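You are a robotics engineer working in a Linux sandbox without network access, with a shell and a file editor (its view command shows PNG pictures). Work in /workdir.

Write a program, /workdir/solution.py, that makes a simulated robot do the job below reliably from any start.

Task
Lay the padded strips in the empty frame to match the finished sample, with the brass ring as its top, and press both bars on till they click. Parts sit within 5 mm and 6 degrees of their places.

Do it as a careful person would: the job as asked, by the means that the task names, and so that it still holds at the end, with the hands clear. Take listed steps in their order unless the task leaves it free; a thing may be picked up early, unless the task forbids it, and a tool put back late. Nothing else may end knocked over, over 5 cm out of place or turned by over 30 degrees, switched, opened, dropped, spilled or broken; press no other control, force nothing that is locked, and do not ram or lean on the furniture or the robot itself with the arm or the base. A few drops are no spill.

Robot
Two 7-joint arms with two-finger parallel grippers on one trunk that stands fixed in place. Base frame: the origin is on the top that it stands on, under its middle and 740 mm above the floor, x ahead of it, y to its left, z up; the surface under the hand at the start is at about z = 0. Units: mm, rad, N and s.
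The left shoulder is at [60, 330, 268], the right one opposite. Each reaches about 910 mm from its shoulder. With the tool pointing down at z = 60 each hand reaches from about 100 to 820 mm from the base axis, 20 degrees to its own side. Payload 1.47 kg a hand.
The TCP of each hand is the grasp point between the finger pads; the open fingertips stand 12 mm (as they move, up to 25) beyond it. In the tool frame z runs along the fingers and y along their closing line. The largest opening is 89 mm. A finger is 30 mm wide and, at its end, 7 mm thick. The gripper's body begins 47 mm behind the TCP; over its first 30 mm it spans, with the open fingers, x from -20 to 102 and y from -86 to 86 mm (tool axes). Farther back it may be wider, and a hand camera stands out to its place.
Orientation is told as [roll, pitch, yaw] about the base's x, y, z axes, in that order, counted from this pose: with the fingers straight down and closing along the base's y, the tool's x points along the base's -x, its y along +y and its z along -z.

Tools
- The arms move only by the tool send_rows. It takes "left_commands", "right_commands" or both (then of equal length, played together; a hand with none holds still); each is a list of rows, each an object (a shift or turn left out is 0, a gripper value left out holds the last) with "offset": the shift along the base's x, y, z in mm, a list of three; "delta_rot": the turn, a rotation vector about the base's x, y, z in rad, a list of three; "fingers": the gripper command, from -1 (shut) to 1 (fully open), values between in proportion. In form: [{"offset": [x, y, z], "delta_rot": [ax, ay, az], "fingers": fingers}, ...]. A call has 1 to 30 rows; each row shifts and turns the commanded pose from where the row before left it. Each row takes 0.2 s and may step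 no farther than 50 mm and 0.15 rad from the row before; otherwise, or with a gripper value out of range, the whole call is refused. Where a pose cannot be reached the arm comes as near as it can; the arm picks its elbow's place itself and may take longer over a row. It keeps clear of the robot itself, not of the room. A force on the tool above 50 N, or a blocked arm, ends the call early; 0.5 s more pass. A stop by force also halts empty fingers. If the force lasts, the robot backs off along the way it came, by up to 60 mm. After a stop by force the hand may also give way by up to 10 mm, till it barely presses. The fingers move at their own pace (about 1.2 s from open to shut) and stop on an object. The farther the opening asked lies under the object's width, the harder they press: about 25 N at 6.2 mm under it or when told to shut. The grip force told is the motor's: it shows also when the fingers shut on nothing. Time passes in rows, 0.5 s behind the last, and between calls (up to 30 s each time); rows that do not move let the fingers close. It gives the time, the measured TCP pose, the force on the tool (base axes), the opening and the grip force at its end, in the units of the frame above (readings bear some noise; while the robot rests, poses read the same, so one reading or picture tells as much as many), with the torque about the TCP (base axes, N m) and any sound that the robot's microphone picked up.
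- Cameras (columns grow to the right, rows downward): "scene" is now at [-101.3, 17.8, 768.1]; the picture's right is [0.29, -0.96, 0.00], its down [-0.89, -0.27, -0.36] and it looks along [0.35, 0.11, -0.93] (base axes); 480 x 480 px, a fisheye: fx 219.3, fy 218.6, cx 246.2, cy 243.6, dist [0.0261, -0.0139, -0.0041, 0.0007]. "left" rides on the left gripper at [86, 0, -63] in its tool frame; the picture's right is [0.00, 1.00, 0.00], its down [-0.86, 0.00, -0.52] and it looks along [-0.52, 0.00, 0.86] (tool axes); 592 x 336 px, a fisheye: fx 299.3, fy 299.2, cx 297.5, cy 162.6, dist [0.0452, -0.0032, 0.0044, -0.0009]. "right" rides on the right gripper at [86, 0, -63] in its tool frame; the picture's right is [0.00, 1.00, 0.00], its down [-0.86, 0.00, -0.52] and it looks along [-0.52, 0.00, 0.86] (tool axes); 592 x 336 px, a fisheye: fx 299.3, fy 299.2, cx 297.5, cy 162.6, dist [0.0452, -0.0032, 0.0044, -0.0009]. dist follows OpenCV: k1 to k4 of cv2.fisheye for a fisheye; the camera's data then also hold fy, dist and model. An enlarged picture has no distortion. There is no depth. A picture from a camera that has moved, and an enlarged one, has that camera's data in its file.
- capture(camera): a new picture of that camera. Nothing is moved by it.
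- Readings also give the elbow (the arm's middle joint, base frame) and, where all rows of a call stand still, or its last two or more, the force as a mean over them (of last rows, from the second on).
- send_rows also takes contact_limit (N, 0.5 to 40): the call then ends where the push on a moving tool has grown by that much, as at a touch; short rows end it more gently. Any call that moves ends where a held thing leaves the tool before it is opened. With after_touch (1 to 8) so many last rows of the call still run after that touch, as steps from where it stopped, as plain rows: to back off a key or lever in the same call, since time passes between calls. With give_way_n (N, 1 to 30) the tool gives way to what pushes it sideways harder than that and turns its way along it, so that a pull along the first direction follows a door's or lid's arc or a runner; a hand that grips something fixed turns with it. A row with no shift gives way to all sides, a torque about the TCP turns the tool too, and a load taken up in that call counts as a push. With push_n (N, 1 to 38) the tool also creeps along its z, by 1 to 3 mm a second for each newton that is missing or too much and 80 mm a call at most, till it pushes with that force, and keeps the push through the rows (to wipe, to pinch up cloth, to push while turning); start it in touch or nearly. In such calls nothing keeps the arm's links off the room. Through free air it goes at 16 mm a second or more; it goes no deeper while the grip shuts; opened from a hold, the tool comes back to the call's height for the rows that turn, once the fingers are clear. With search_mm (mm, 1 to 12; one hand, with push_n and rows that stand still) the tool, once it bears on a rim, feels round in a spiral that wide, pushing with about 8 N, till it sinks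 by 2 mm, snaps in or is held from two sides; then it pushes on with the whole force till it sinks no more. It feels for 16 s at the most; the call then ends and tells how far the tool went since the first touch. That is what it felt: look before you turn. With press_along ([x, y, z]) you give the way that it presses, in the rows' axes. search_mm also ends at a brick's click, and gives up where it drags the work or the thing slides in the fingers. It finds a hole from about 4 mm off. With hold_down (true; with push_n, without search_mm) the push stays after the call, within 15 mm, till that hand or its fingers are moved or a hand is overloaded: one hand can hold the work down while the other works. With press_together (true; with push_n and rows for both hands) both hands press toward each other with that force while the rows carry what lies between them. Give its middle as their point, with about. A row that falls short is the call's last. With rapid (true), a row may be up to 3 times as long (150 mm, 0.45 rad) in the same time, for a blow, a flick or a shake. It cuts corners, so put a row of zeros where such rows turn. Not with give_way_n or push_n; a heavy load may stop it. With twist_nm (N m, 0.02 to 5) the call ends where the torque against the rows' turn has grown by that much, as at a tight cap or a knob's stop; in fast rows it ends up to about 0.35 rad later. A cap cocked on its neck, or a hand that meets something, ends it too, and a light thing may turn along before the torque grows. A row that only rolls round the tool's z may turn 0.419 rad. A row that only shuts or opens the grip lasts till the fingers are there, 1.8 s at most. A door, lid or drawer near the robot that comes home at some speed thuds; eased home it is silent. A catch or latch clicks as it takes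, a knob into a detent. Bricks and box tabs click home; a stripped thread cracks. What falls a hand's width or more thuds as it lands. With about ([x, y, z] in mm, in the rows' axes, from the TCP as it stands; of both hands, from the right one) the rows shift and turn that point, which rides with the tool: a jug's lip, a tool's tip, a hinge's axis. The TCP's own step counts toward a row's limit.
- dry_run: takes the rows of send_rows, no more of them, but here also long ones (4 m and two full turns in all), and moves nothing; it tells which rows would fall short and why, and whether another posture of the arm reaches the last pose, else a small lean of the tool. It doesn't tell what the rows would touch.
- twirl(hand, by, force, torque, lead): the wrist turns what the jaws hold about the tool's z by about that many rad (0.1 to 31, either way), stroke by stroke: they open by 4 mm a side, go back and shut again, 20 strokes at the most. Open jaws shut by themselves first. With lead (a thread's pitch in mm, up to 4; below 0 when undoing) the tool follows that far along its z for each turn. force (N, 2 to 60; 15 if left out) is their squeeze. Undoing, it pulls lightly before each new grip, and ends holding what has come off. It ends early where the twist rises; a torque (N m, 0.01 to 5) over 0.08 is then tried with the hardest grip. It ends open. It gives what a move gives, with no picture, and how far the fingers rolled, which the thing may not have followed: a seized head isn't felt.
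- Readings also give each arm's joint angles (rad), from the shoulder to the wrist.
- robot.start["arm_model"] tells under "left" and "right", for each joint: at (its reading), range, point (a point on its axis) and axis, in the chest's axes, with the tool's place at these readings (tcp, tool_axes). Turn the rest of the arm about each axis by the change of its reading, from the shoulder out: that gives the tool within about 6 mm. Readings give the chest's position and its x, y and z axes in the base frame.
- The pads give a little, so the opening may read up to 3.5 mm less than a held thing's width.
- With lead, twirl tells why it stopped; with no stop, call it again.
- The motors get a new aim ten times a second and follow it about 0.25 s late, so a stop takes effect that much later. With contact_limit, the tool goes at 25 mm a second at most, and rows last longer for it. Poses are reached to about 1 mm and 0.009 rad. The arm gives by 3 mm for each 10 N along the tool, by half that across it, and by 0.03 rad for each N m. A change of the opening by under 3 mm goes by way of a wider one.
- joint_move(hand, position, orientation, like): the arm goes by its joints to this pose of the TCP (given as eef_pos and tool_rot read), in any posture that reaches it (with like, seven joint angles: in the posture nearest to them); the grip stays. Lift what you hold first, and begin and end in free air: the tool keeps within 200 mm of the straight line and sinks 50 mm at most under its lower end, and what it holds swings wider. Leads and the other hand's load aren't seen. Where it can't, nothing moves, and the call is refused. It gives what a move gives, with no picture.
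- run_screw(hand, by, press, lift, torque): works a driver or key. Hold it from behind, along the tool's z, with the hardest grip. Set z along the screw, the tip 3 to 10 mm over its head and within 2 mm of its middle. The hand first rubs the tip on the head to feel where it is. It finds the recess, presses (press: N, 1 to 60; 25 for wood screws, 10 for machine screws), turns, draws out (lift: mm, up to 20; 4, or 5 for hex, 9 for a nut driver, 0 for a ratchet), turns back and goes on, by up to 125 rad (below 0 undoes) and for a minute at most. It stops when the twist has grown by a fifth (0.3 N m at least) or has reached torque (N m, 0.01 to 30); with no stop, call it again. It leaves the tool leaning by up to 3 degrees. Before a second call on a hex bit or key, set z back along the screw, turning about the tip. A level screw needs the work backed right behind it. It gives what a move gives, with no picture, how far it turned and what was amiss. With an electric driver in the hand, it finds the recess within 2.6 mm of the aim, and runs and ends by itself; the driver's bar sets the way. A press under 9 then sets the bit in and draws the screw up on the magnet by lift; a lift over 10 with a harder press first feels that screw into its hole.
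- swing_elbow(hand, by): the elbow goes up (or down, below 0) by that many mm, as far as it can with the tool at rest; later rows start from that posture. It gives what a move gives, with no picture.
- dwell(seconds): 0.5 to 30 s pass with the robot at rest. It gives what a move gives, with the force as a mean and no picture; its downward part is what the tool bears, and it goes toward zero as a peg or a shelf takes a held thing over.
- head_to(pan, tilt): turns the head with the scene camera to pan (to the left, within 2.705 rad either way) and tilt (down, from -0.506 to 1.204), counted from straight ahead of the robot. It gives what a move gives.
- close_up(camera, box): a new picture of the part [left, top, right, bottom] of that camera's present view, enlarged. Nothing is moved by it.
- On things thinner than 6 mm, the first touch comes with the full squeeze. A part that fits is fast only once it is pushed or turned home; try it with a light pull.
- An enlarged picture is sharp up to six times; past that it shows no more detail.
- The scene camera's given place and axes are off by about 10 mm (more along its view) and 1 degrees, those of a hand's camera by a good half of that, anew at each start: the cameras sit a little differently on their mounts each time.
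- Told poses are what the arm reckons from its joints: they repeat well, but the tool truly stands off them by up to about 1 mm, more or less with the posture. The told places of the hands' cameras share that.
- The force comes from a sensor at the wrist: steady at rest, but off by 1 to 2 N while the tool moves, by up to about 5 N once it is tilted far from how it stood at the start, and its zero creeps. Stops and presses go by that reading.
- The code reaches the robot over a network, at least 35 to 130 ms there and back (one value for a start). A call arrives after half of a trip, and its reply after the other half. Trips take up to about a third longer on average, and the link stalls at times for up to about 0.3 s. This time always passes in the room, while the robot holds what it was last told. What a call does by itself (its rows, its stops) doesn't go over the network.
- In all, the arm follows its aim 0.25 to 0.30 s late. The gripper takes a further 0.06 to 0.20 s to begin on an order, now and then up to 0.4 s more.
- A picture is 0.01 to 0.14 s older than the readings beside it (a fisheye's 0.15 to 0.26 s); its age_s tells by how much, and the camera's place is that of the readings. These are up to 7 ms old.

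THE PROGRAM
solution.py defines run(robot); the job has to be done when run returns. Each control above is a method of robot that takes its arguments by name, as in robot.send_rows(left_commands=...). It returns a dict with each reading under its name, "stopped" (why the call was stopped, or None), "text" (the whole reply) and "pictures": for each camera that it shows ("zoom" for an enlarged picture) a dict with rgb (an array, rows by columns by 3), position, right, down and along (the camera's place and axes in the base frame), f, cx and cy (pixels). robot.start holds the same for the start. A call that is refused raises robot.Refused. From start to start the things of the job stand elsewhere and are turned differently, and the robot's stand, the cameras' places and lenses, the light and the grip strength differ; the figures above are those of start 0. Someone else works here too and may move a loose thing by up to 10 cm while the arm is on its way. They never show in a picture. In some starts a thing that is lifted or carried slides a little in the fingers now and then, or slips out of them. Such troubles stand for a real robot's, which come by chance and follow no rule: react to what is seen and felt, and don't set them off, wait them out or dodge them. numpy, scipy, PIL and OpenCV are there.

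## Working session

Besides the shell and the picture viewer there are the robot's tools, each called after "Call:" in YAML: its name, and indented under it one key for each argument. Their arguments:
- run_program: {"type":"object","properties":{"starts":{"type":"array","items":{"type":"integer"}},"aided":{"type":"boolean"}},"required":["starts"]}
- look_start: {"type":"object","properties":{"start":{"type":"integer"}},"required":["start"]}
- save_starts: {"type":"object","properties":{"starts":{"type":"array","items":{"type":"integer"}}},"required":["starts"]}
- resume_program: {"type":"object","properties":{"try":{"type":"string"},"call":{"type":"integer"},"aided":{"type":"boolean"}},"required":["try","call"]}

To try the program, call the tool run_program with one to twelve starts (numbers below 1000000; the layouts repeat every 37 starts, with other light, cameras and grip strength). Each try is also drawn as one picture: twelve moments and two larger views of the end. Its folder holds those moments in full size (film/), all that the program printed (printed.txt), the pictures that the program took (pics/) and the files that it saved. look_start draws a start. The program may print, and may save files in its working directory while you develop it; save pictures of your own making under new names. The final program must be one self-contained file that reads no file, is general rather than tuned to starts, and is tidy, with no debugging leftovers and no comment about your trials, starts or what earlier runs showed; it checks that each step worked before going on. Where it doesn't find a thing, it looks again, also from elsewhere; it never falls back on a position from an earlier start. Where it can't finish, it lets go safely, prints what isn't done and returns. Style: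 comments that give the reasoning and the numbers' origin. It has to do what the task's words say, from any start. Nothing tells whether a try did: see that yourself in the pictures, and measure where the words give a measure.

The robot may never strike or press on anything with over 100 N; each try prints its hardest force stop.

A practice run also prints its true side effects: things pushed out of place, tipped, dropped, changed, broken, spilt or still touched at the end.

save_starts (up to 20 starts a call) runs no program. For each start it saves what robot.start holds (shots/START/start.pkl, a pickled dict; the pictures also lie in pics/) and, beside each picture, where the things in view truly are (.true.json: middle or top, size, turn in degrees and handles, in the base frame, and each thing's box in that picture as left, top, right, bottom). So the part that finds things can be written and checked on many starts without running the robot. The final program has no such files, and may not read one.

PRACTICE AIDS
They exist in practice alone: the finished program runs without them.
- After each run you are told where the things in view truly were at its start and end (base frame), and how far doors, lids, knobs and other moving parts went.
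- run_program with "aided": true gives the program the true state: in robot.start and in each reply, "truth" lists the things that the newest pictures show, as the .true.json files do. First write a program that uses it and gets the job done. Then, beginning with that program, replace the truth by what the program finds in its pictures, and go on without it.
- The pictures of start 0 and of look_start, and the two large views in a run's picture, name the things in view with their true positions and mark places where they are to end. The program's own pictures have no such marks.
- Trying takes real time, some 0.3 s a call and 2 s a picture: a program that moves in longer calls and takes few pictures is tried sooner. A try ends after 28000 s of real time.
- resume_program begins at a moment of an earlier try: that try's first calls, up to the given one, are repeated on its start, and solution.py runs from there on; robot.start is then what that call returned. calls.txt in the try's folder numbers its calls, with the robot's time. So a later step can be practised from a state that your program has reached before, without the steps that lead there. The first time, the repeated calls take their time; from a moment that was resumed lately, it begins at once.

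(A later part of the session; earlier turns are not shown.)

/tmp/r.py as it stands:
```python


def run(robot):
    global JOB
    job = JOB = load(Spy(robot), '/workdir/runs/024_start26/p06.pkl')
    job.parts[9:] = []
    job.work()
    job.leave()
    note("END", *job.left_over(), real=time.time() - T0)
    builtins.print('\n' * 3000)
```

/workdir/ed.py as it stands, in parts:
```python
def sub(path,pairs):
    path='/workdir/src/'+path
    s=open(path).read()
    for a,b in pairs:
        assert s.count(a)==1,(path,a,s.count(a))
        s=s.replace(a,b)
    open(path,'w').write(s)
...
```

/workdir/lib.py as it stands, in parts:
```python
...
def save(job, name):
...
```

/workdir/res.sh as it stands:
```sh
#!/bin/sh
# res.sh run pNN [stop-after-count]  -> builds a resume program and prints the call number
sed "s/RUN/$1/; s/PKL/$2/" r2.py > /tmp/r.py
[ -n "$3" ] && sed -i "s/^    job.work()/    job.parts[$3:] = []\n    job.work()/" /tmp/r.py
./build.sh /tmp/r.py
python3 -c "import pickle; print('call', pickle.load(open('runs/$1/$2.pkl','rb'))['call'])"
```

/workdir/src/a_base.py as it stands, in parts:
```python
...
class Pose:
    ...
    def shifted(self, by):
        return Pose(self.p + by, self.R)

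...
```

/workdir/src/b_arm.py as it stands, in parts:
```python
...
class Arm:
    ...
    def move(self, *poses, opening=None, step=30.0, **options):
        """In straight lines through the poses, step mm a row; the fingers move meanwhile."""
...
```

```bash
cd /workdir && sed -n 500,1000p src/e_job.py; cat src/f_run.py
```

```text
            if part.misgrips < 2 or gripped < STEM - 2:
                if HIGH - 1.2 < gripped < WIDE + 0.8:
                    part.not_up = np.abs(part.pose.R[2]).argmax()
                arm.grip(grasp.width + 12)
                raise Trouble(f"the fingers shut to {gripped:.1f} mm on {part}")
            # It lies aslant, then. On bare table it will come to lie on one of its faces.
            grasp.width, grasp.slid, grasp.direct = gripped, True, False
        part.misgrips = 0
        # The pads have put it midway between them.
        held = arm.pose.inv() @ grasp.tool @ grasp.held
        grasp.held = Pose(held.p * (1, 0, 1), grasp.held.R)
        arm.load = load_of(part, grasp.held)
        self.holding = grasp
        lowest = (arm.pose(arm.load[:, :3])[:, 2] - arm.load[:, 3]).min()
        arm.move(arm.aim.shifted(Z * 12), arm.aim.shifted(Z * max(20, CLUTTER + 18 - lowest)), step=15)
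        self.still_held(grasp, part)

    def draw_out(self, part):
        """Draws a part toward where it can be gripped, by whichever way is the freest."""
        def crowding(way):
            """How many cells that it would cross aren't bare, and whether it's to be had there."""
            swept = np.any([self.chart.within(Pose.flat(*(part.pose.p + share * way), part.pose.yaw),
                                              part.half, 4) for share in (0.3, 0.6, 1)], 0)
            try:
                self.best_grasp(part, part.pose.shifted(way))
            except Cornered:
                return 1e3 + taken[swept].sum()
            return taken[swept].sum()

        taken = self.occupied(part) | self.chart.seen & (self.chart.like["wood"] < 0.5)
        taken &= ~self.chart.within(Pose.flat(*part.pose.p, part.pose.yaw), part.half, 8)
        for way in sorted((60 * turn(Z, a) @ X for a in np.arange(0, 2 * np.pi, np.pi / 6)), key=crowding):
            if self.drag(part, way):
                return
        raise Trouble(f"not even a fingertip gets at {part}")

    def drag(self, part, way):
        """Slides a part by its top with the shut fingertips, which can lean any way for it."""
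        up = np.abs(part.pose.R[2]).argmax()
        reach = (up != 0) * max(0, part.half[0] - 12)
        leans = [turn(Y, a) for a in (0, 0.3, -0.3, 0.6, -0.6, 0.85, -0.85)] + [
            turn(X, a) for a in (0.3, -0.3, 0.6, -0.6)]
        corners = box_points((-15, -7, fingertip(0)), (15, 7, fingertip(0)))
        tools, costs = [], []
        for end, yaw, lean in itertools.product((0, 1, -1), np.arange(0, 2 * np.pi, np.pi / 8), leans):
            tips = corners @ (turn(Z, yaw) @ lean @ DOWN).T
            lowest = tips[tips[:, 2] < tips[:, 2].min() + 0.1].mean(0)
            tools.append(Pose(part.pose(X * end * reach) + Z * part.half[up] - lowest,
                              turn(Z, yaw) @ lean @ DOWN))
            costs.append(10 * np.arccos(lean[2, 2]) + 3 * abs(end))
        ranked = []
        for arm in self.arms:
            poses = [tool.shifted(by) for by in (0, Z * 40, way, way + Z * 40) for tool in tools]
            gaps = arm.feasible(poses, 0)[1].reshape(4, -1).min(0)
            ranked += [(costs[i] - min(gaps[i], 25), i, arm) for i in np.flatnonzero(gaps > 0)]
        if not ranked:
            return False
        _, i, arm = min(ranked, key=lambda r: r[0])
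        tool = lifted(tools[i], arm.tip_error)
        note("drag", arm.hand, tool, way=way, cost=_)
        arm.grip(0)
        arm.travel(tool.shifted(Z * 40))
        arm.feel(tool.shifted(Z * -8), 2.5, step=3)
        peek(arm, part)
        # The pads hold better than the backing does on wood, so a light push is enough.
        arm.move(arm.aim.shifted(way), step=5, push_n=4.0, press_along=[0, 0, -1])
        peek(arm, part)
        arm.move(arm.aim.shifted(Z * 50), opening=32)
        part.pose = part.pose.shifted(way)
        return True

    def occupied(self, part):
        """The chart's cells that the frame, the other loose parts, furniture or robot stand on."""
        chart = self.chart
        taken = chart.within(self.frame, np.array([OUTER, RING + 15]), 10) | (chart.points[..., 0] < 60)
        for other in self.left_over():
            if other.pose and other is not part:
                taken |= chart.within(Pose.flat(*other.pose.p, other.pose.yaw), other.half, 5)
        for pose, low, high in self.furniture:
            taken |= box_distance(pose.inv()(chart.points), low, high) < 0
        for arm in self.arms:
            taken |= np.linalg.norm((chart.points - arm.shoulder)[..., :2], axis=-1) < 66
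        return taken

    def approach(self, grasp, part):
        """To 45 mm short of the grasp, with 6 mm of room at each finger."""
        arm, above = grasp.arm, lifted(grasp.tool, 45)
        try:
            if np.abs(arm.postures([above])[0][0] - arm.q).max() > 0.5:
                arm.travel(above)
            arm.move(above, opening=grasp.width + 12)
        except Trouble:
            part.failed.append(grasp)
            raise
        if abs(arm.opening - grasp.width - 12) > 2:
            arm.grip(grasp.width + 12)

    def let_go(self, part, pose):
        self.holding.arm.load, self.holding, part.pose = NO_LOAD, None, pose

    def still_held(self, grasp, part):
        if grasp.arm.opening < grasp.width - 5:
            raise Trouble(f"{part} slipped out of the fingers")

    def in_hand(self, grasp, part, view):
        """Measures how the held part sits: between the pads it can only slide and pitch."""
        tool, best = grasp.arm.pose, (0, grasp.held)
        # Its edges can't be told against another part of its colour.
        view = copy.copy(view)
        view.clear = view.clear.copy()
        for other in self.parts:
            if other is not part and other.pose and kind(other) == kind(part):
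                pose = self.frame @ other.slot if other.done else other.pose
                view.block_box(pose, -other.half - 3, other.half + 3)
        for along in sorted(np.arange(-198, 199, 9), key=abs):
            guess = grasp.held @ Pose(X * along)
            if abs(guess.p[0]) < part.half[0] + 10 and best[0] < 0.55:
                # Most often it sits as it was taken, so that is believed more readily.
                for belief, depth, pitch in ((1.0, 0.3, 0.004), (0.8, 2.5, 0.08)):
                    fit = fit_part([view], part, tool @ guess, (5, 0.5, depth, 0.002, pitch, 0.005),
                                   (5, 2.5, 1))
                    # The end under the camera tells the place well; the far one only roughly.
                    near, far = fit.ends[::1 if guess.R[0, 0] > 0 else -1]
                    sure = (fit.score * (near if near >= 0 else far / 2) * belief
                            * (0.8 if along else 1))
                    best = max(best, (sure, tool.inv() @ fit.pose), key=lambda b: b[0])
        note("in hand", grasp.held, best[1], sure=best[0])
        dump("hand", [view], part, tool @ grasp.held, tool=tool)
        return best

    def set_down(self, grasp, part):
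        """Puts the part on bare table where it can be taken better, tipping it toward upright."""
        arm, now = grasp.arm, grasp.arm.pose @ grasp.held
        up = np.abs(part.pose.R[2]).argmax()
        y = grasp.held.R[1].round()
        z = np.eye(3)[up] * np.sign(part.pose.R[2, up])
        level = np.array([np.cross(y, z), y, z])
        # Rolled about x, the face that looks along +y or -y comes up.
        way = 0 if upright(part.pose) or grasp.slid else level[1, 2] or 1
        bare = self.chart.like["wood"] > 0.5
        bare = cv2.morphologyEx(bare.astype(np.uint8), cv2.MORPH_CLOSE, self.chart.disc(3)) > 0
        bare &= ~self.occupied(part)
        room = cv2.distanceTransform(np.pad(bare, 1).astype(np.uint8), cv2.DIST_L2, 5)[1:-1, 1:-1]
        room *= Chart.CELL
        balls = np.vstack([hand_balls(grasp.width + 8), arm.load])
        places = self.chart.points[::12, ::12][room[::12, ::12] > 30] * (1, 1, 0)
        spots = []
        for yaw in np.arange(0, 2 * np.pi, np.pi / 8):
            rest = part.resting(0, 0, turn(Z, yaw) @ turn(X, way * TIPPED) @ level, 0)
            centres = (rest @ grasp.held.inv())(balls[:, :3])
            low = centres[:, 2] - balls[:, 3] < CLUTTER
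            cells = (places[:, None] + centres[low] - self.chart.points[0, 0])[..., 1::-1] / Chart.CELL
            spare = (sample(room, cells) - balls[low, 3]).min(1)
            spots += [(np.linalg.norm(p - now.p) / 200 + np.linalg.norm(p - self.frame.p) / 100
                       - min(s, 40) / 15, rest.shifted(p), yaw)
                      for p, s in zip(places, spare) if s > 14]
        spots = sorted(spots, key=lambda s: s[0])[:900]
        tools = [s[1] @ grasp.held.inv() for s in spots]
        q, gaps = arm.feasible(tools + [t.shifted(Z * 60) for t in tools], grasp.width + 8)
        gaps = gaps.reshape(2, -1).min(0)
        order = sorted(np.flatnonzero(gaps > 12), key=lambda i: spots[i][0] + np.abs(q[i] - arm.q).max())
        if not order:
            raise Trouble(f"there is no room to put {part} down")

        def outcome(i):
            rest, yaw = spots[i][1:]
            return part.resting(*rest.p[:2], turn(Z, yaw) @ turn(X, way * np.pi / 2) @ level, 0)

        def handy(i):
            try:
                return self.best_grasp(part, outcome(i)).direct
            except Trouble:
                return False

        placers = [a for a in self.arms if self.way_in(a, part, Pose(Z * 28, DOWN))]
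        likely = [i for i in order if any(270 < np.hypot(*(spots[i][1].p - a.shoulder)[:2]) < 660
                                          for a in placers)]
        i = next((i for i in likely[:12] if handy(i)), order[0])
        tool = tools[i]
        note("set down", spots[i][1], tool, way=way)
        try:
            arm.travel(tool.shifted(Z * 60))
            self.still_held(grasp, part)
            if grasp.slid:
                # Its lower end touches first; 8 N turn it level between the pads.
                arm.feel(tool.shifted(Z * -8), 8.0)
            else:
                arm.move(tool.shifted(Z * 28))
                arm.feel(tool.shifted(Z * -6), 2.0)
                if arm.pose.p[2] > tool.p[2] + 12:
                    grasp.slid = True
                    raise Trouble(f"{part} met something above the table")
        except Trouble:
            self.chart.like["wood"][self.chart.within(Pose(spots[i][1].p), np.array([60, 60]))] = 0
            raise
        note("down", arm.pose, want=tool.p, force=arm.force)
        # It is let go while it bears on the table: falling even 1 mm would swing a tipped one
        # back over its edge. Then it leans on the lower finger, which is drawn out level.
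        arm.grip(grasp.width + 5)
        self.let_go(part, outcome(i))
        peek(arm, part)
        out = lifted(arm.aim, 12)
        if way:
            out.p[2] = arm.aim.p[2] + 2
        arm.move(out, step=3)
        peek(arm, part)
        arm.move(lifted(out, 15), lifted(out, 15).shifted(Z * 50))

    # ------------------------------------------------------------------------ laying

    def over_frame(self, grasp, part):
        """Carries the part over the frame and measures both; gives the pose that lays it."""
        arm = grasp.arm
        for _ in range(3):
            way = self.way_in(arm, part, grasp.held)
            if way is None:
                break
            arm.travel(way[0])
            self.still_held(grasp, part)
            view, hover = arm.look(), arm.aim
            held = self.check_hold(grasp, part, view)
            if held is None:
                part.doubts += 1
                grasp.slid, grasp.direct = True, False
                raise Trouble(f"{part} doesn't sit in the fingers as it was taken")
            grasp.held, arm.load = held, load_of(part, held)
            # Held near its end, the hand's own small turns would swing the other end too far.
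            if abs(held.p[0]) > 0.7 * part.half[0] + 2:
                break
            view.block_box(hover @ held, -part.half - 2, part.half + 2)
            if self.check_frame(arm, view):
                note("frame", self.frame)
                return max(self.slot_tools(part, held), key=lambda t: t.R[:, 1] @ way[1].R[:, 1])
        grasp.direct = False
        raise Trouble(f"{part} can't be laid as it is held, or the frame isn't where it was")

    def check_hold(self, grasp, part, view):
        """How the part sits in the hand, or None. A slide is believed once two views show it."""
        arm, hover, pale = grasp.arm, grasp.arm.aim, part.colour in CHECKS
        asides = [hover.shifted(hover.R @ by) for by in
                  ((110, 0, 0), (0, 150, 0), (0, -150, 0), (70, 0, 0), (0, 0, -80))]
        poses = [p for p, gap in zip(asides, arm.feasible(asides, arm.opening)[1]) if gap > 5]
        # Pale cloth in the hand's shadow hardly shows against the felt, so it isn't tried there.
        poses = [None] * (not pale) + poses
        # One that has pitched between the pads still fits a level hold by about 0.55.
        need = 0.3 if pale else max(0.3, 0.62 - 0.1 * part.doubts)
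        seen, best = [grasp.held], (need, None)
        for k, pose in enumerate(poses):
            if pose:
                arm.move(pose)
                view = arm.look()
            self.still_held(grasp, part)
            sure, held = self.in_hand(grasp, part, view)
            if sure > 0.3:
                if any(abs(held.p[0] - other.p[0]) < 3 for other in seen):
                    best = max(best, (sure, held), key=lambda b: b[0])
                seen.append(held)
            if best[1] and best[0] > (0.6 if pale else 0.75) - 0.05 * k:
                break
        return best[1]

    def room_for_tips(self, grasp, tool):
        """How far over the pose tool the fingertips stay just above the strips that lie there."""
        reach = fingertip(grasp.width) + grasp.arm.tip_error
        tips = tool([(x, s * (grasp.width / 2 + 3.5), reach) for x in (-15, 15) for s in (1, -1)])
        over_strips = any(box_distance((self.frame @ p.slot).inv()(tips)[:, :2], -p.half[:2],
                                       p.half[:2]).min() < 2 for p in self.parts if p.done)
        return (TOP + 1.0 - tips[:, 2].min()) * over_strips

    def lay_strip(self, grasp, part):
        arm = grasp.arm
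        home = self.over_frame(grasp, part)
        rise = max(1.2, self.room_for_tips(grasp, home))
        away = self.frame.R @ self.lay @ (-1, 1, 0)
        axis = self.frame.R @ part.slot.R[:, 0]
        along = axis * (axis @ away)
        across = away - along
        against_rail = (self.frame.R @ part.slot.p) @ across > INNER - WIDE
        # After a misfit it starts farther off, to sweep home whatever stuck out into its place;
        # but over a rail with pegs there is no more room than 4.5 mm.
        aside = ASIDE * (1, 2.5, 4.5)[part.misfits % 3]
        by_along, by_across = (min(aside, 4.5) * way if against_rail and abs(way @ self.frame.R[:, 1]) > 0.5
                               else aside * way for way in (along, across))
        note("lay", home, rise=rise, tight=against_rail, aside=aside)
        start = home.shifted(by_along + by_across)
        arm.move(start.shifted(Z * 60), start.shifted(Z * (HIGH + 8)))
        part.misfits += 1
        if against_rail:
            # The gap is hardly wider than the strip. The rail is lower than the strips, so this
            # one is first slid against them over it; then its leading end is dipped, to meet
            # the end rail while the other end still clears the one opposite.
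            step = RAIL - FLOOR
            high = self.lower(grasp, part, start.shifted(Z * step), max(rise - step, 2.5))
            level = home.shifted(by_along - OVERRUN * across + Z * (step + high))
            arm.move(level, step=2)
            arm.settle(level)
            note("level", arm.pose, want=level.p, force=arm.force)
            middle = Pose((self.frame @ part.slot).p)
            dipped = middle @ Pose(R=turn(np.cross(along, Z), DIP / part.half[0])) @ middle.inv() @ home
            # It no longer presses on its neighbours, or it would drag the frame along by them.
            end = dipped.shifted(Z * max(DIP + high - 0.5, self.room_for_tips(grasp, dipped))
                                 - 2 * OVERRUN * along)
            lag = (arm.aim.p - arm.pose.p) * (1, 1, 0)
            end = end.shifted(Z * self.lower(grasp, part, end.shifted(by_along + lag), 0))
        else:
            end = home.shifted(Z * self.lower(grasp, part, start, rise) - OVERRUN * away)
        arm.move(end, step=2)
        arm.settle(end)
        note("end", arm.pose, want=end.p, force=arm.force, turn=rotvec(end.R @ arm.pose.R.T))
        self.still_held(grasp, part)
        arm.grip(grasp.width + 7)
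        self.let_go(part, self.frame @ part.slot)
        self.press_home(arm, part, arm.clicks)

    @staticmethod
    def lower(grasp, part, floor, height):
        """Lowers the held part to that height over the pose floor; gives the height it's left at."""
        arm = grasp.arm
        if arm.feel(floor.shifted(Z * height), 3.0):
            return height
        met = arm.pose.p[2] - floor.p[2]
        note("lower", arm.pose, met=met, force=arm.force)
        # Rails and strips stand 8 to 18 mm over the felt. A touch much lower than that only
        # means that the part hangs low in the fingers; a higher one, that it hangs aslant.
        if met > HIGH + 1:
            grasp.slid, grasp.direct = True, False
        if met > 4.5:
            raise Trouble(f"{part} met something {met:.1f} mm too high")
        return max(height, met + 1)

    def press(self, arm, point, newtons):
        """Presses on a point with the shut fingertips; gives how much higher it felt it."""
        touch = Pose(point + Z * (fingertip(0) + arm.tip_error), straight_down(arm.pose))
        above = lifted(touch, 14)
        if np.linalg.norm((arm.pose.p - touch.p)[:2]) > 2 or arm.opening > 2:
            arm.move(Pose((*arm.aim.p[:2], max(above.p[2], arm.aim.p[2] + 9)), arm.aim.R), above)
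            arm.grip(0)
        arm.feel(lifted(touch, -3 - 0.4 * newtons), newtons, step=2.0)
        note("press", newtons, high=arm.pose.p[2] - touch.p[2], force=arm.force)
        return arm.pose.p[2] - touch.p[2]

    def press_home(self, arm, part, clicks):
        """Presses on a part that lies in its place, and calls it done if it lies as it should."""
        place = self.frame @ part.slot
        if part.is_bar:
            # Free of the fingers, it centres itself on the pegs as it is pressed.
            for along, newtons in ((0, 10.0), (PEG_ALONG, 25.0), (-PEG_ALONG, 25.0), (0, 25.0)):
                proud = self.press(arm, place((along, 0, BAR[2] / 2 - SNAP)), newtons)
                # Still on top of a peg, it isn't forced.
                if abs(proud) > PEG - 3 or (arm.clicks > clicks and abs(proud) < 2):
                    break
            if arm.clicks == clicks:
                print(f"no click was heard from {part}")
        else:
            # A light touch tells whether it lies on the felt; a firm one frees it if it's wedged.
            proud = self.press(arm, place(Z * HIGH / 2), 3.0)
            if proud > 1.5:
                proud = self.press(arm, place(Z * HIGH / 2), 12.0)
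        part.done = abs(proud) < 2
        arm.move(arm.aim.shifted(Z * 8), arm.aim.shifted(Z * 55), opening=32)
        if not part.done:
            raise Trouble(f"{part} doesn't lie flat in its place: its top is off by {proud:.1f} mm")
        part.pose = place

    def fit_bar(self, grasp, part):
        arm, clicks = grasp.arm, grasp.arm.clicks
        home = self.over_frame(grasp, part)
        middle = self.frame @ part.slot
        arm.move(home.shifted(Z * 50), home.shifted(Z * (PEG + 5)))
        # The pegs' chamfers catch it from 1.3 mm off. If it comes down on their tops instead,
        # it is tried that much to each side and turned each way, as along, across and yaw.
        for by in [(0, 0, 0), *(s * np.diag([1.4, 1.1, 0.014])[i] for i in (1, 0, 2) for s in (1, -1)),
                   *box_points((-1.6, -1.3, 0), (1.6, 1.3, 0))[::2]]:
            above = (slid(middle, by) @ middle.inv() @ home).shifted(Z * (PEG + 2.5))
            arm.move(arm.aim.shifted(Z * (above.p[2] - arm.aim.p[2])), above)
            arm.settle(above)
            arm.feel(arm.aim.shifted(Z * -PEG), 8.0, step=1.5)
            note("on pegs", np.array(by), high=arm.pose.p[2] - home.p[2], force=arm.force)
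            self.still_held(grasp, part)
            if arm.pose.p[2] - home.p[2] < PEG - 3:
                break
        else:
            raise Trouble(f"{part} doesn't find the pegs")
        arm.grip(grasp.width + 10)
        self.let_go(part, middle)
        self.press_home(arm, part, clicks)

    # ------------------------------------------------------------------------ the whole

    def prepare(self):
        """Reads the sample, finds the frame and the parts, and fits the cameras to them."""
        if not self.furniture:
            # Nothing is known of the room yet, but straight up from the start the way is free.
            for arm in self.arms:
                arm.joint_move(PARKED)
        self.read_the_sample()
        self.survey()
        if not self.spot_frame(self.chart):
            raise Trouble("the frame can't be found")
        first = self.frame
        for arm in sorted(self.arms, key=lambda a: -np.linalg.norm(a.shoulder - self.frame.p)):
            self.calibrate(arm)
            note("calibrated", arm.hand, self.frame, mount=arm.mount * (1, 1, 1, 100, 100, 100), tip=arm.tip_error)
        # The frame, now known well, shows how far the scene camera's told place is off,
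        # provided that it still stands where that camera first saw it.
        self.survey()
        seen = self.chart.find_frame()
        if seen and np.linalg.norm(first.p - seen[0].p) < 6 and np.linalg.norm(self.frame.p - first.p) < 40:
            off = self.frame.p - seen[0].p
            self.scene_mount[:3] += off @ self.chart.views[0].told.R
            self.sample = self.sample.shifted(off)
        else:
            self.spot_frame(self.chart)
        self.resurvey()
        self.ready = True
        save(self, "prep")

    def step(self):
        """The next thing to do, from what is known now."""
        grasp = self.holding
        if not self.ready:
            self.prepare()
        elif grasp is None:
            part = self.left_over()[0]
            try:
                self.take(part)
            except Cornered as why:
                print(why)
                self.draw_out(part)
        elif not grasp.direct or grasp.tries == 2:
            # After two failures in one hold, the hold itself is in doubt.
            grasp.slid |= grasp.tries == 2
            self.set_down(grasp, grasp.part)
        else:
            grasp.tries += 1
            (self.fit_bar if grasp.part.is_bar else self.lay_strip)(grasp, grasp.part)

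    def left_over(self):
        return [part for part in self.parts if not part.done]

    def recover(self):
        """After trouble: a lost part is written off, and the hands go up out of the clutter."""
        grasp = self.holding
        if grasp:
            # Fingers that have lost their part need a moment to shut.
            grasp.arm.call("dwell", seconds=0.5)
            if grasp.arm.opening < grasp.width - 5:
                fell_at = grasp.arm.pose @ grasp.held
                self.let_go(grasp.part, Pose.flat(*fell_at.p[:2], 13, fell_at.yaw))
                grasp.part.fell = True
        for arm in self.arms:
            if arm.pose.p[2] < 95:
                arm.move(arm.aim.shifted(Z * (100 - arm.aim.p[2])), step=15, contact_limit=20)
            if not self.ready:
                # The scene camera is needed next.
                arm.park()

    def attempt(self, action):
        """Tells whether the action went through; if not, says why and makes the hands safe."""
        for next_action in (action, self.recover):
            try:
                next_action()
                return next_action is action
            except FAILURES as why:
                print(why)
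        return False

    def work(self):
        """Steps on until all is done, or until STEPS in a row have finished no part."""
        fruitless = 0
        while (self.left_over() or not self.ready) and fruitless < STEPS:
            before = len(self.left_over())
            self.attempt(self.step)
            fruitless += 1 if self.ready else STEPS / 4
            if len(self.left_over()) < before:
                fruitless = 0
                save(self, "p%02d" % (18 - len(self.left_over())))
                note("saved", 18 - len(self.left_over()), real=time.time() - T0)

    def release_here(self):
        """Lowers what is held onto whatever lies under it and lets go."""
        grasp, arm = self.holding, self.holding.arm
        arm.feel(Pose((*arm.aim.p[:2], 20), arm.aim.R), 3.0)
        arm.grip(grasp.width + 12)
        self.let_go(grasp.part, None)
        self.recover()

    def leave(self):
        """Puts down what is still held and takes both hands away."""
        if self.holding:
            self.attempt(lambda: self.set_down(self.holding, self.holding.part))
        if self.holding:
            self.attempt(self.release_here)
        for arm in self.arms:
            self.attempt(arm.park)


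def run(robot):
    job = Job(robot)
    job.work()
    job.leave()
    if not job.ready:
        print("Not done: the sample or the frame couldn't be made out, so nothing was laid.")
    elif job.left_over():
        print("Not done:", ", ".join(map(str, job.left_over())))
    else:
        print("All strips are laid and both bars are on.")
```

Call:
resume_program:
  try: "024_start26"
  call: 257
  aided: true

```text
start 26: the program ran to its end; ended at 487 s after 107 calls; force stops 0; side effects: none; picture: runs/025_start26/film.png
truly, at the start (base frame, mm): patchwork frame middle [367.0, 130.0, 11.0], turned -90.0 degrees; long padded strip middle [211.0, 471.0, 9.0], turned 98.0 degrees; short padded strip middle [85.0, 418.0, 9.0], turned -55.0 degrees; short padded strip middle [328.0, 347.0, 17.0], turned 83.0 degrees; short padded strip middle [184.0, 227.0, 9.0], turned -129.0 degrees; long padded strip middle [372.0, 475.0, 17.0], turned -91.0 degrees; short padded strip middle [196.0, 93.0, 9.0], turned -149.0 degrees; short padded strip middle [447.0, 568.0, 17.0], turned 112.0 degrees; long padded strip middle [447.0, 471.0, 17.0], turned 177.0 degrees; short padded strip middle [655.0, 364.0, 9.0], turned 68.0 degrees; padded square middle [513.0, 281.0, 16.0], turned 73.0 degrees; short padded strip middle [273.0, -91.0, 17.0], turned 96.0 degrees; long padded strip middle [133.0, -167.0, 9.0], turned -172.0 degrees; long padded strip middle [530.0, -158.0, 15.0], turned -74.0 degrees; short padded strip middle [323.0, -381.0, 9.0], turned 119.0 degrees; long padded strip middle [345.0, -95.0, 17.0], turned -87.0 degrees
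truly, at the end (base frame, mm): patchwork frame middle [366.0, 130.0, 11.0], turned -90.0 degrees; long padded strip middle [211.0, 471.0, 9.0], turned 98.0 degrees; short padded strip middle [352.0, 103.0, 15.0], turned -1.0 degrees; short padded strip middle [351.0, 63.0, 15.0], turned 0.0 degrees; short padded strip middle [184.0, 227.0, 9.0], turned -129.0 degrees; long padded strip middle [265.0, 119.0, 15.0], turned -90.0 degrees; short padded strip middle [196.0, 93.0, 9.0], turned -149.0 degrees; short padded strip middle [447.0, 568.0, 17.0], turned 112.0 degrees; long padded strip middle [305.0, 119.0, 15.0], turned 89.0 degrees; short padded strip middle [351.0, 43.0, 15.0], turned 0.0 degrees; padded square middle [350.0, 131.0, 15.0], turned 0.0 degrees; short padded strip middle [273.0, -91.0, 17.0], turned 96.0 degrees; long padded strip middle [325.0, 119.0, 15.0], turned -90.0 degrees; long padded strip middle [530.0, -158.0, 15.0], turned -74.0 degrees; short padded strip middle [351.0, 82.0, 15.0], turned -180.0 degrees; long padded strip middle [284.0, 119.0, 15.0], turned -90.0 degrees
```

```bash
cd /workdir && grep -v "^$" runs/025_start26/printed.txt | cut -c1-200 | head -70; cat src/z_debug.py r2.py; ls runs/025_start26/ runs/025_start26/pics | head -60
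```

```text
 342 #263 locate the yellow piece of 32 mm <85.3 419.0 11.8|0.034 0.000 2.143> length=30.24 o=0.95 e=[1 1] f=0.91
 346 #267 fit the yellow piece of 32 mm <85.5 417.4 9.0|0.000 -0.000 2.163> o=0.78 e=[1 1] f=0.92 truth=[85.0, 418.0, 9.0],-55.0,0
 346 #267 TROUBLE no hand can get at the yellow piece of 32 mm
 346 #267 drag left <88.5 424.8 42.0|-0.600 0.000 -0.393> way=[60 0 0] cost=4.27
 358 #271 peek <88.8 425.2 40.7|-0.595 -0.002 -0.391> 0.00 [0 -0.1 1.2] [85.0, 418.0, 9.0],-55.0,0
 361 #273 peek <149.0 424.8 35.0|-0.597 0.002 -0.393> 0.00 [-0.1 -0.2 0.4] [94.0, 416.0, 9.0],-55.0,0
 369 #280 locate the yellow piece of 32 mm <95.7 415.7 12.1|0.022 -0.001 2.145> length=29.17 o=0.94 e=[1 1] f=0.91
 373 #284 fit the yellow piece of 32 mm <93.5 414.6 10.0|1.571 -0.000 2.156> o=0.73 e=[1 1] f=0.94 truth=[94.0, 416.0, 9.0],-55.0,0
 373 #284 TROUBLE no hand can get at the yellow piece of 32 mm
 373 #284 drag left <96.5 422.0 44.0|-0.600 0.000 -0.393> way=[60 0 0] cost=4.26
 384 #288 peek <96.6 421.7 40.8|-0.599 0.000 -0.391> 0.00 [0.1 -0.2 1.1] [94.0, 416.0, 9.0],-55.0,0
 388 #290 peek <156.8 421.9 36.0|-0.599 0.000 -0.391> 0.00 [0.1 0 0.3] [105.0, 415.0, 9.0],-56.0,0
 392 #294 locate the yellow piece of 32 mm <105.9 415.4 12.7|-0.013 0.002 2.169> length=29.89 o=0.91 e=[1 1] f=0.89
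 396 #298 fit the yellow piece of 32 mm <105.4 414.0 9.0|0.000 -0.000 2.191> o=0.76 e=[1 1] f=0.91 truth=[105.0, 415.0, 9.0],-56.0,0
 402 #301 grip left <116.8 422.5 33.1|0.003 -0.600 -2.525> want=[116.7 422.1 32.8] width=31.70 direct=False
 402 #302     send_rows ["left hand out of reach, approached as far as the arm can: row 2 (row 2: the arm would meet the robot's body; short by 15.0 mm and 0.0 rad)"]
 403 #302 TROUBLE the left arm fell short: None
 404 #304     send_rows ["left hand out of reach, approached as far as the arm can: row 1 (row 1: the arm would meet the robot's body; short by 14.0 mm and 0.0 rad)"]
 405 #304 set down <620.0 510.0 9.0|0.000 0.000 -2.749> <614.6 523.1 33.1|0.000 -0.600 -1.178> way=0
 412 #307 down <613.9 523.7 33.0|0.000 -0.599 -1.174> want=[614.6 523.1 33.1] force=[-0.2 0 0.7]
 414 #309 peek <613.9 523.7 33.0|0.000 -0.599 -1.174> 36.40 [-0.1 -0.1 0.2] [620.0, 510.0, 9.0],22.0,0
 415 #311 peek <611.7 529.8 43.5|0.000 -0.599 -1.174> 36.40 [0.1 -0.2 0.2] [620.0, 510.0, 9.0],22.0,0
 420 #315 locate the yellow piece of 32 mm <620.6 509.7 9.8|-0.029 -0.003 0.404> length=31.80 o=0.96 e=[1 1] f=0.88
 422 #318 fit the yellow piece of 32 mm <620.0 509.7 9.0|-0.000 -0.000 0.387> o=0.86 e=[1 1] f=0.90 truth=[620.0, 510.0, 9.0],22.0,0
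 428 #321 grip left <618.2 509.1 38.9|0.004 0.003 -2.756> want=[618.1 509 37.5] width=19.60 direct=True
 434 #326 in hand <1.8 -0.0 29.9|0.000 0.000 3.142> <1.2 0.1 29.1|-0.000 0.006 3.141> sure=0.78
 434 #326 frame <351.7 129.2 0.0|0.000 0.000 -1.563>
 434 #326 lay <350.6 103.3 44.1|0.000 0.006 -3.134> rise=6.01 tight=False aside=3.50
 439 #329 end <350.4 103.2 50.0|0.003 0.007 -3.131> want=[350.2 102.9 50.1] force=[0.1 0.2 0.1] turn=[0.003 0.001 -0.003]
 445 #333 press 3.00 high=0.00 force=[-0.2 0.2 0.9]
 446 #334 saved 17 real=640.17
 449 #337 locate the red piece of 32 mm <515.7 279.6 12.9|0.247 0.040 -0.314> length=32.72 o=0.80 e=[1 1] f=0.96
 460 #344 fit the red piece of 32 mm <514.4 280.7 14.1|0.406 0.083 -0.255> o=0.88 e=[1 1] f=0.96 truth=[513.0, 281.0, 16.0],73.0,25
 465 #347 grip right <511.9 269.9 40.0|0.405 0.084 -0.253> want=[511.7 269.9 40.1] width=31.70 direct=True
 470 #351 in hand <-1.9 0.0 28.1|0.000 0.000 -0.000> <-1.7 0.5 27.6|-0.001 -0.004 0.007> sure=0.93
 470 #351 frame <351.4 130.0 0.0|0.000 0.000 -1.566>
 470 #351 lay <350.9 131.6 42.6|-0.001 0.004 -1.559> rise=7.18 tight=False aside=3.50
 476 #357 end <350.2 131.7 49.7|-0.002 0.007 -1.552> want=[350.5 131.2 49.8] force=[-0.2 -0.7 0] turn=[-0.003 -0.001 -0.007]
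 482 #361 press 3.00 high=0.00 force=[-0.7 -0.6 0.8]
 484 #362 saved 18 real=693.91
 487 #364 END real=696.99

import time, pickle, os
T0 = time.time()
JOB = None
def fmt(v):
    if isinstance(v, Pose):
        R = v.R @ DOWN if v.R[2, 2] < -0.3 else v.R
        return "<%s|%s>" % (" ".join("%.1f" % x for x in v.p), " ".join("%.3f" % x for x in Rotation.from_matrix(R).as_euler("xyz")))
    if isinstance(v, np.ndarray): return "[%s]" % " ".join("%.4g" % round(x, 3 if np.abs(v).max() < 0.2 else 1) for x in v.ravel())
    if isinstance(v, (float, np.floating)): return "%.2f" % v
    return str(v)
import builtins, traceback
def print(*a, **k):
    note("TROUBLE", *a)
    if a and isinstance(a[0], Exception) and not isinstance(a[0], Trouble): builtins.print(traceback.format_exc()[-900:])
def note(*a, **k):
    builtins.print("%4.0f" % (JOB.readings["time"] if JOB else 0), "#%d" % CALLS[0], *map(fmt, a), *("%s=%s" % (n, fmt(v)) for n, v in k.items()), flush=True)
CALLS = [0]
class Spy:
    def __init__(s, robot): s._r = robot; s.start = robot.start; s.Refused = robot.Refused
    def __getattr__(s, name):
        f = getattr(s._r, name)
        def g(**k):
            CALLS[0] += 1
            r = f(**k)
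            if name in ('capture', 'close_up'):
                TRUTH['n'] = TRUTH.get('n', 2) + 1
                if 'truth' in r: TRUTH['t'] = r['truth']
            extra = [l for l in r['text'].split('\n') if not (l.startswith(('left_', 'right_', 'chest', 'head', 'time')) or 'joints allow' in l or l.startswith('stops so far'))]
            extra = [e for e in extra if 'changed by as much' not in e]
            if name in ('send_rows', 'joint_move') and extra: note('   ', name, [e[:18] if 'changed by as much' in e else e[:150] for e in extra])
            return r
        return g
def save(job, name):
    r = job.robot; job.robot = None
    for a in job.arms: a.robot = None
    ch = job.chart; v = ch.views; ch.views = []; like = ch.like; ch.like = {'wood': like['wood']}
    pts = ch.points; ch.points = pts.astype(np.float32)
    def plain(o):
        if isinstance(o, Pose): return ('Pose', o.p, o.R)
        if isinstance(o, (list, tuple)): return type(o)(plain(x) for x in o)
        return o
    st = dict(frame=plain(job.frame), sample=plain(job.sample), lay=job.lay, furniture=plain(job.furniture), scene_mount=job.scene_mount,
              parts=[(p.colour, p.size, plain(p.slot), plain(p.pose), p.done) for p in job.parts],
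              arms=[(a.mount, a.tip_error, plain(a.aim)) for a in job.arms], call=CALLS[0],
              start={k: v for k, v in r.start.items() if k != 'pictures'}, wood=(like['wood'] * 255).astype(np.uint8), seen=ch.seen)
    pickle.dump(st, open(name + '.pkl', 'wb'))
    ch.views = v; ch.like = like; ch.points = pts
    job.robot = r
    for a in job.arms: a.robot = r
def load(robot, path):
    st = pickle.load(open(path, 'rb'))
    def rich(o):
        if isinstance(o, tuple) and len(o) == 3 and isinstance(o[0], str): return Pose(o[1], o[2])
        if isinstance(o, (list, tuple)): return type(o)(rich(x) for x in o)
        return o
    now = robot.start; robot.start = {**st['start'], **{k: v for k, v in now.items() if k != 'arm_model'}}
    job = Job(robot); job.frame = rich(st['frame']); job.sample = rich(st['sample']); job.lay = st['lay']; job.furniture[:] = rich(st['furniture']); job.scene_mount = st['scene_mount']
    for c, size, slot, pose, done in st['parts']:
        p = Part(c, BAR if c == 'brown' else size, rich(slot)); p.pose = rich(pose); p.done = done; job.parts.append(p)
        if p.is_bar: p.slot = Pose((0, np.sign(p.slot.p[1]) * PEG_ACROSS, RAIL + BAR[2] / 2))
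    for a, (m, t, aim) in zip(job.arms, st['arms']): a.mount, a.tip_error, a.aim = m, t, rich(aim)
    ch = Chart.__new__(Chart); xs, ys = np.arange(-40, 820, 2.5), np.arange(-1020, 1020, 2.5)
    ch.points = np.stack([*np.meshgrid(xs, ys, indexing='ij'), np.full((len(xs), len(ys)), 16.)], -1); ch.like = {'wood': st['wood'] / np.float32(255)}; ch.seen = st['seen']; ch.views = []
    job.ready = True; job.chart = ch; CALLS[0] = st['call']
    return job
TRUTH = {}
def true_of(part, pose):
    T = [t for t in TRUTH.get('t', []) if abs(t['size'][0] - part.size[0]) < 3 or part.is_bar]
    if not T: return None
    t = min(T, key=lambda t: np.linalg.norm(t['centre'] - pose.p))
    return "%s,%s,%s" % (t['centre'], t['yaw'], t['tilt'])
ND = [0]
def dump(kind, views, part, guess, **k):
    ND[0] += 1
    pickle.dump(dict(kind=kind, views=[(v.call, v.pose.p, v.pose.R, np.packbits(v.clear > 0)) for v in views], colour=part and part.colour, size=part and part.size, guess=(guess.p, guess.R),
                     truth=TRUTH.get('t'), **{n: (v.p, v.R) if isinstance(v, Pose) else v for n, v in k.items()}), open('d%03d_%s.pkl' % (CALLS[0], kind), 'wb'))
_vi = View.__init__
def _init(s, picture, *a):
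    _vi(s, picture, *a); s.call = TRUTH.get('n')
View.__init__ = _init

def peek(arm, part):
    if 'truth' in arm.robot.start:
        arm.robot.capture(camera=arm.hand)
        note('peek', arm.pose, arm.opening, arm.force, true_of(part, arm.pose))


def run(robot):
    global JOB
    job = JOB = load(Spy(robot), '/workdir/runs/RUN/PKL.pkl')
    job.work()
    job.leave()
    note("END", *job.left_over(), real=time.time() - T0)
    builtins.print('\n' * 3000)
runs/025_start26/:
calls.txt
d267_fit.pkl
d284_fit.pkl
d298_fit.pkl
d318_fit.pkl
d326_hand.pkl
d344_fit.pkl
d351_hand.pkl
film
film.png
p17.pkl
p18.pkl
pics
printed.txt
solution.py

runs/025_start26/pics:
299_left.json
299_left.png
302_left.json
302_left.png
306_left.json
306_left.png
311_left.json
311_left.png
313_left.json
313_left.png
317_left.json
317_left.png
320_left.json
320_left.png
324_left.json
324_left.png
329_left.json
329_left.png
331_left.json
331_left.png
335_left.json
335_left.png
339_left.json
339_left.png
351_left.json
351_left.png
353_left.json
353_left.png
358_left.json
358_left.png
361_left.json
361_left.png
369_left.json
369_left.png
381_left.json
381_left.png
388_right.json
388_right.png
396_right.json
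396_right.png
```

View /workdir/runs/025_start26/film.png

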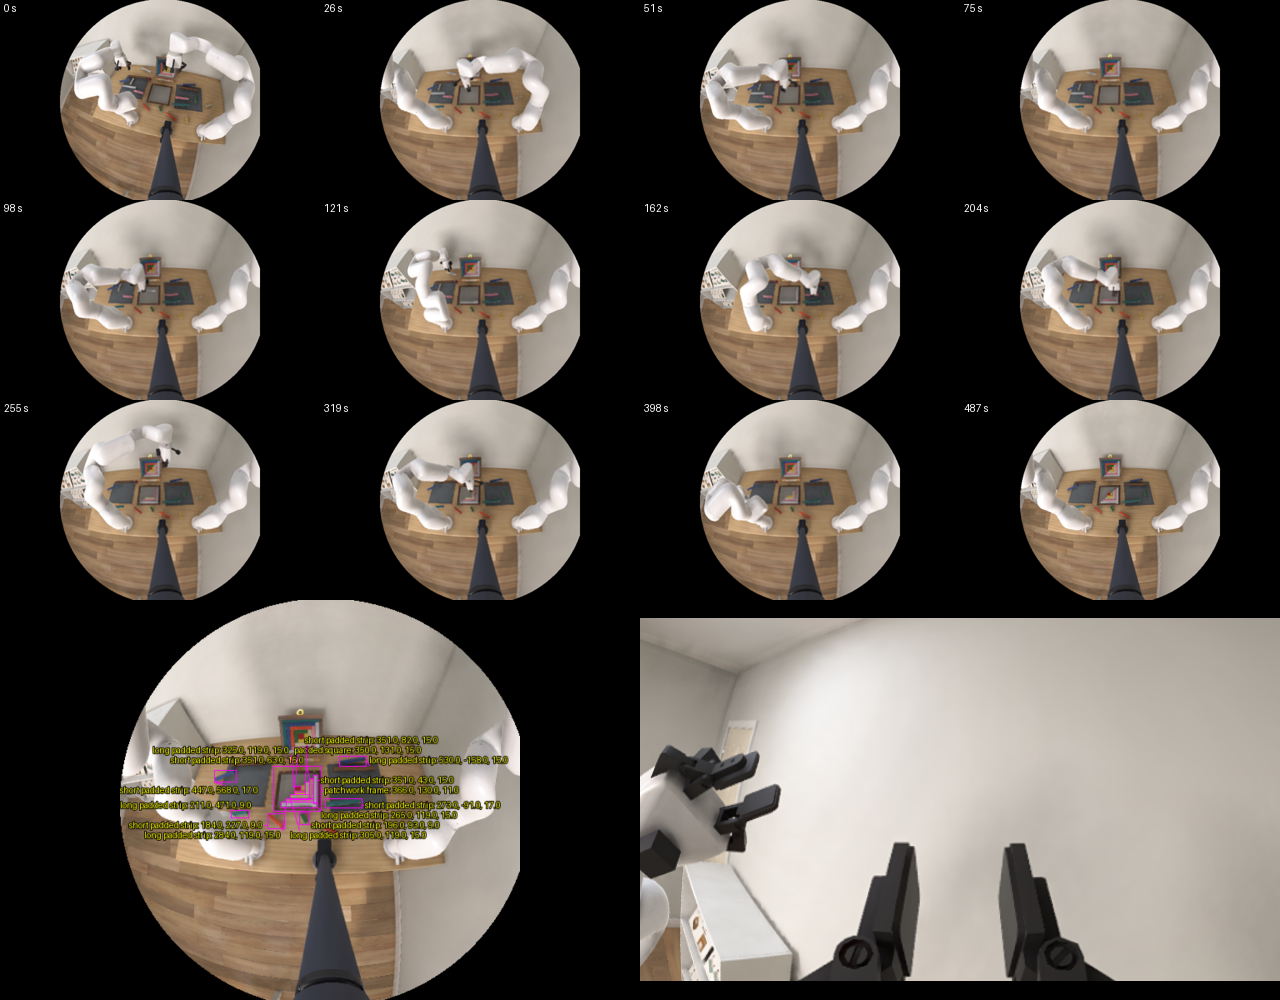

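```bash
cd /workdir && python3 -c "
from PIL import Image
ims=[Image.open(f'runs/025_start26/pics/{n}_left.png') for n in (302,306,311,313)]
W,H=ims[0].size
s=Image.new('RGB',(2*W,2*H))
for i,m in enumerate(ims): s.paste(m,((i%2)*W,(i//2)*H))
s.save('v/a.png')"; sed -n 265,292p runs/025_start26/calls.txt | cut -c1-260
```

```text
265 345.3 s send_rows
266 346.3 s dwell
267 346.4 s capture
268 351.0 s send_rows
269 353.6 s joint_move
270 357.6 s send_rows
271 357.6 s capture
272 360.8 s send_rows
273 360.9 s capture
274 361.8 s send_rows
275 365.1 s joint_move
276 366.1 s dwell
277 366.2 s capture
278 367.6 s joint_move
279 368.6 s dwell
280 368.7 s capture
281 370.6 s joint_move
282 371.7 s send_rows
283 372.8 s dwell
284 372.9 s capture
285 377.6 s send_rows
286 380.2 s joint_move
287 384.3 s send_rows
288 384.3 s capture
289 387.5 s send_rows
290 387.5 s capture
291 388.5 s send_rows
292 390.5 s joint_move
```

View /workdir/v/a.png

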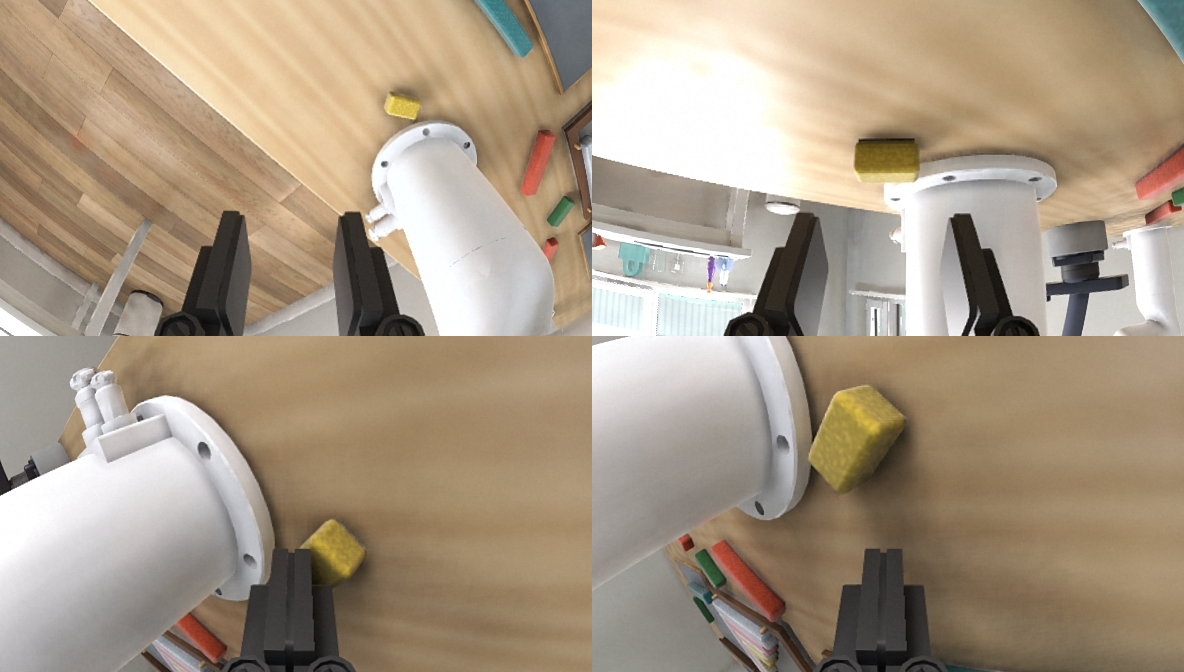

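```bash
cd /workdir && cat ed.py && python3 - <<'E'
from ed import *
sub('e_job.py',[("""        # The pads hold better than the backing does on wood, so a light push is enough.
        arm.move(arm.aim.shifted(way), step=5, push_n=4.0, press_along=[0, 0, -1])
""","""        # Five rows that stand still let the push build up first.
        arm.move(*[arm.aim] * 5, arm.aim.shifted(way), step=3, push_n=5.0, press_along=[0, 0, -1])
""")])
E
./res.sh 024_start18 p10 12
```

```text
def sub(path,pairs):
    path='/workdir/src/'+path
    s=open(path).read()
    for a,b in pairs:
        assert s.count(a)==1,(path,a,s.count(a))
        s=s.replace(a,b)
    open(path,'w').write(s)
def between(path,a,b,new):
    path='/workdir/src/'+path
    s=open(path).read(); i=s.index(a); j=s.index(b,i+1) if b else len(s)
    open(path,'w').write(s[:i]+new+s[j:])
call 444
```

Call:
resume_program:
  try: "024_start18"
  call: 444
  aided: true

```text
start 18: the program ran to its end; ended at 727 s after 72 calls; force stops 0; side effects: none; picture: runs/026_start18/film.png
truly, at the start (base frame, mm): patchwork frame middle [361.0, -265.0, 11.0], turned -88.0 degrees; long padded strip middle [296.0, 106.0, 17.0], turned -93.0 degrees; short padded strip middle [297.0, -113.0, 17.0], turned 65.0 degrees; short padded strip middle [592.0, 28.0, 9.0], turned -55.0 degrees; short padded strip middle [587.0, -108.0, 9.0], turned -168.0 degrees; long padded strip middle [236.0, -32.0, 17.0], turned -98.0 degrees; short padded strip middle [125.0, -142.0, 9.0], turned -31.0 degrees; short padded strip middle [371.0, 164.0, 17.0], turned -95.0 degrees; long padded strip middle [158.0, 20.0, 9.0], turned -129.0 degrees; short padded strip middle [437.0, 52.0, 17.0], turned -90.0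 degrees; padded square middle [369.0, -24.0, 17.0], turned -57.0 degrees; short padded strip middle [191.0, -547.0, 15.0], turned 145.0 degrees; long padded strip middle [395.0, -686.0, 17.0], turned -42.0 degrees; long padded strip middle [178.0, -331.0, 9.0], turned -76.0 degrees; short padded strip middle [135.0, -653.0, 9.0], turned -30.0 degrees; long padded strip middle [391.0, -519.0, 17.0], turned -91.0 degrees
truly, at the end (base frame, mm): patchwork frame middle [360.0, -266.0, 11.0], turned -87.0 degrees; long padded strip middle [296.0, 106.0, 17.0], turned -93.0 degrees; short padded strip middle [347.0, -334.0, 15.0], turned -177.0 degrees; short padded strip middle [334.0, -221.0, 15.0], turned 3.0 degrees; long padded strip middle [259.0, -281.0, 15.0], turned -87.0 degrees; short padded strip middle [333.0, -243.0, 15.0], turned 3.0 degrees; short padded strip middle [371.0, 164.0, 17.0], turned -95.0 degrees; long padded strip middle [299.0, -280.0, 15.0], turned -88.0 degrees; short padded strip middle [349.0, -353.0, 15.0], turned -177.0 degrees; padded square middle [344.0, -268.0, 15.0], turned -177.0 degrees; short padded strip middle [191.0, -547.0, 15.0], turned 145.0 degrees; long padded strip middle [319.0, -279.0, 15.0], turned 93.0 degrees; long padded strip middle [178.0, -331.0, 9.0], turned -76.0 degrees; short padded strip middle [347.0, -314.0, 15.0], turned 3.0 degrees; long padded strip middle [278.0, -280.0, 15.0], turned -87.0 degrees; long padded strip middle [330.0, -496.0, 17.0], turned 100.0 degrees
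```

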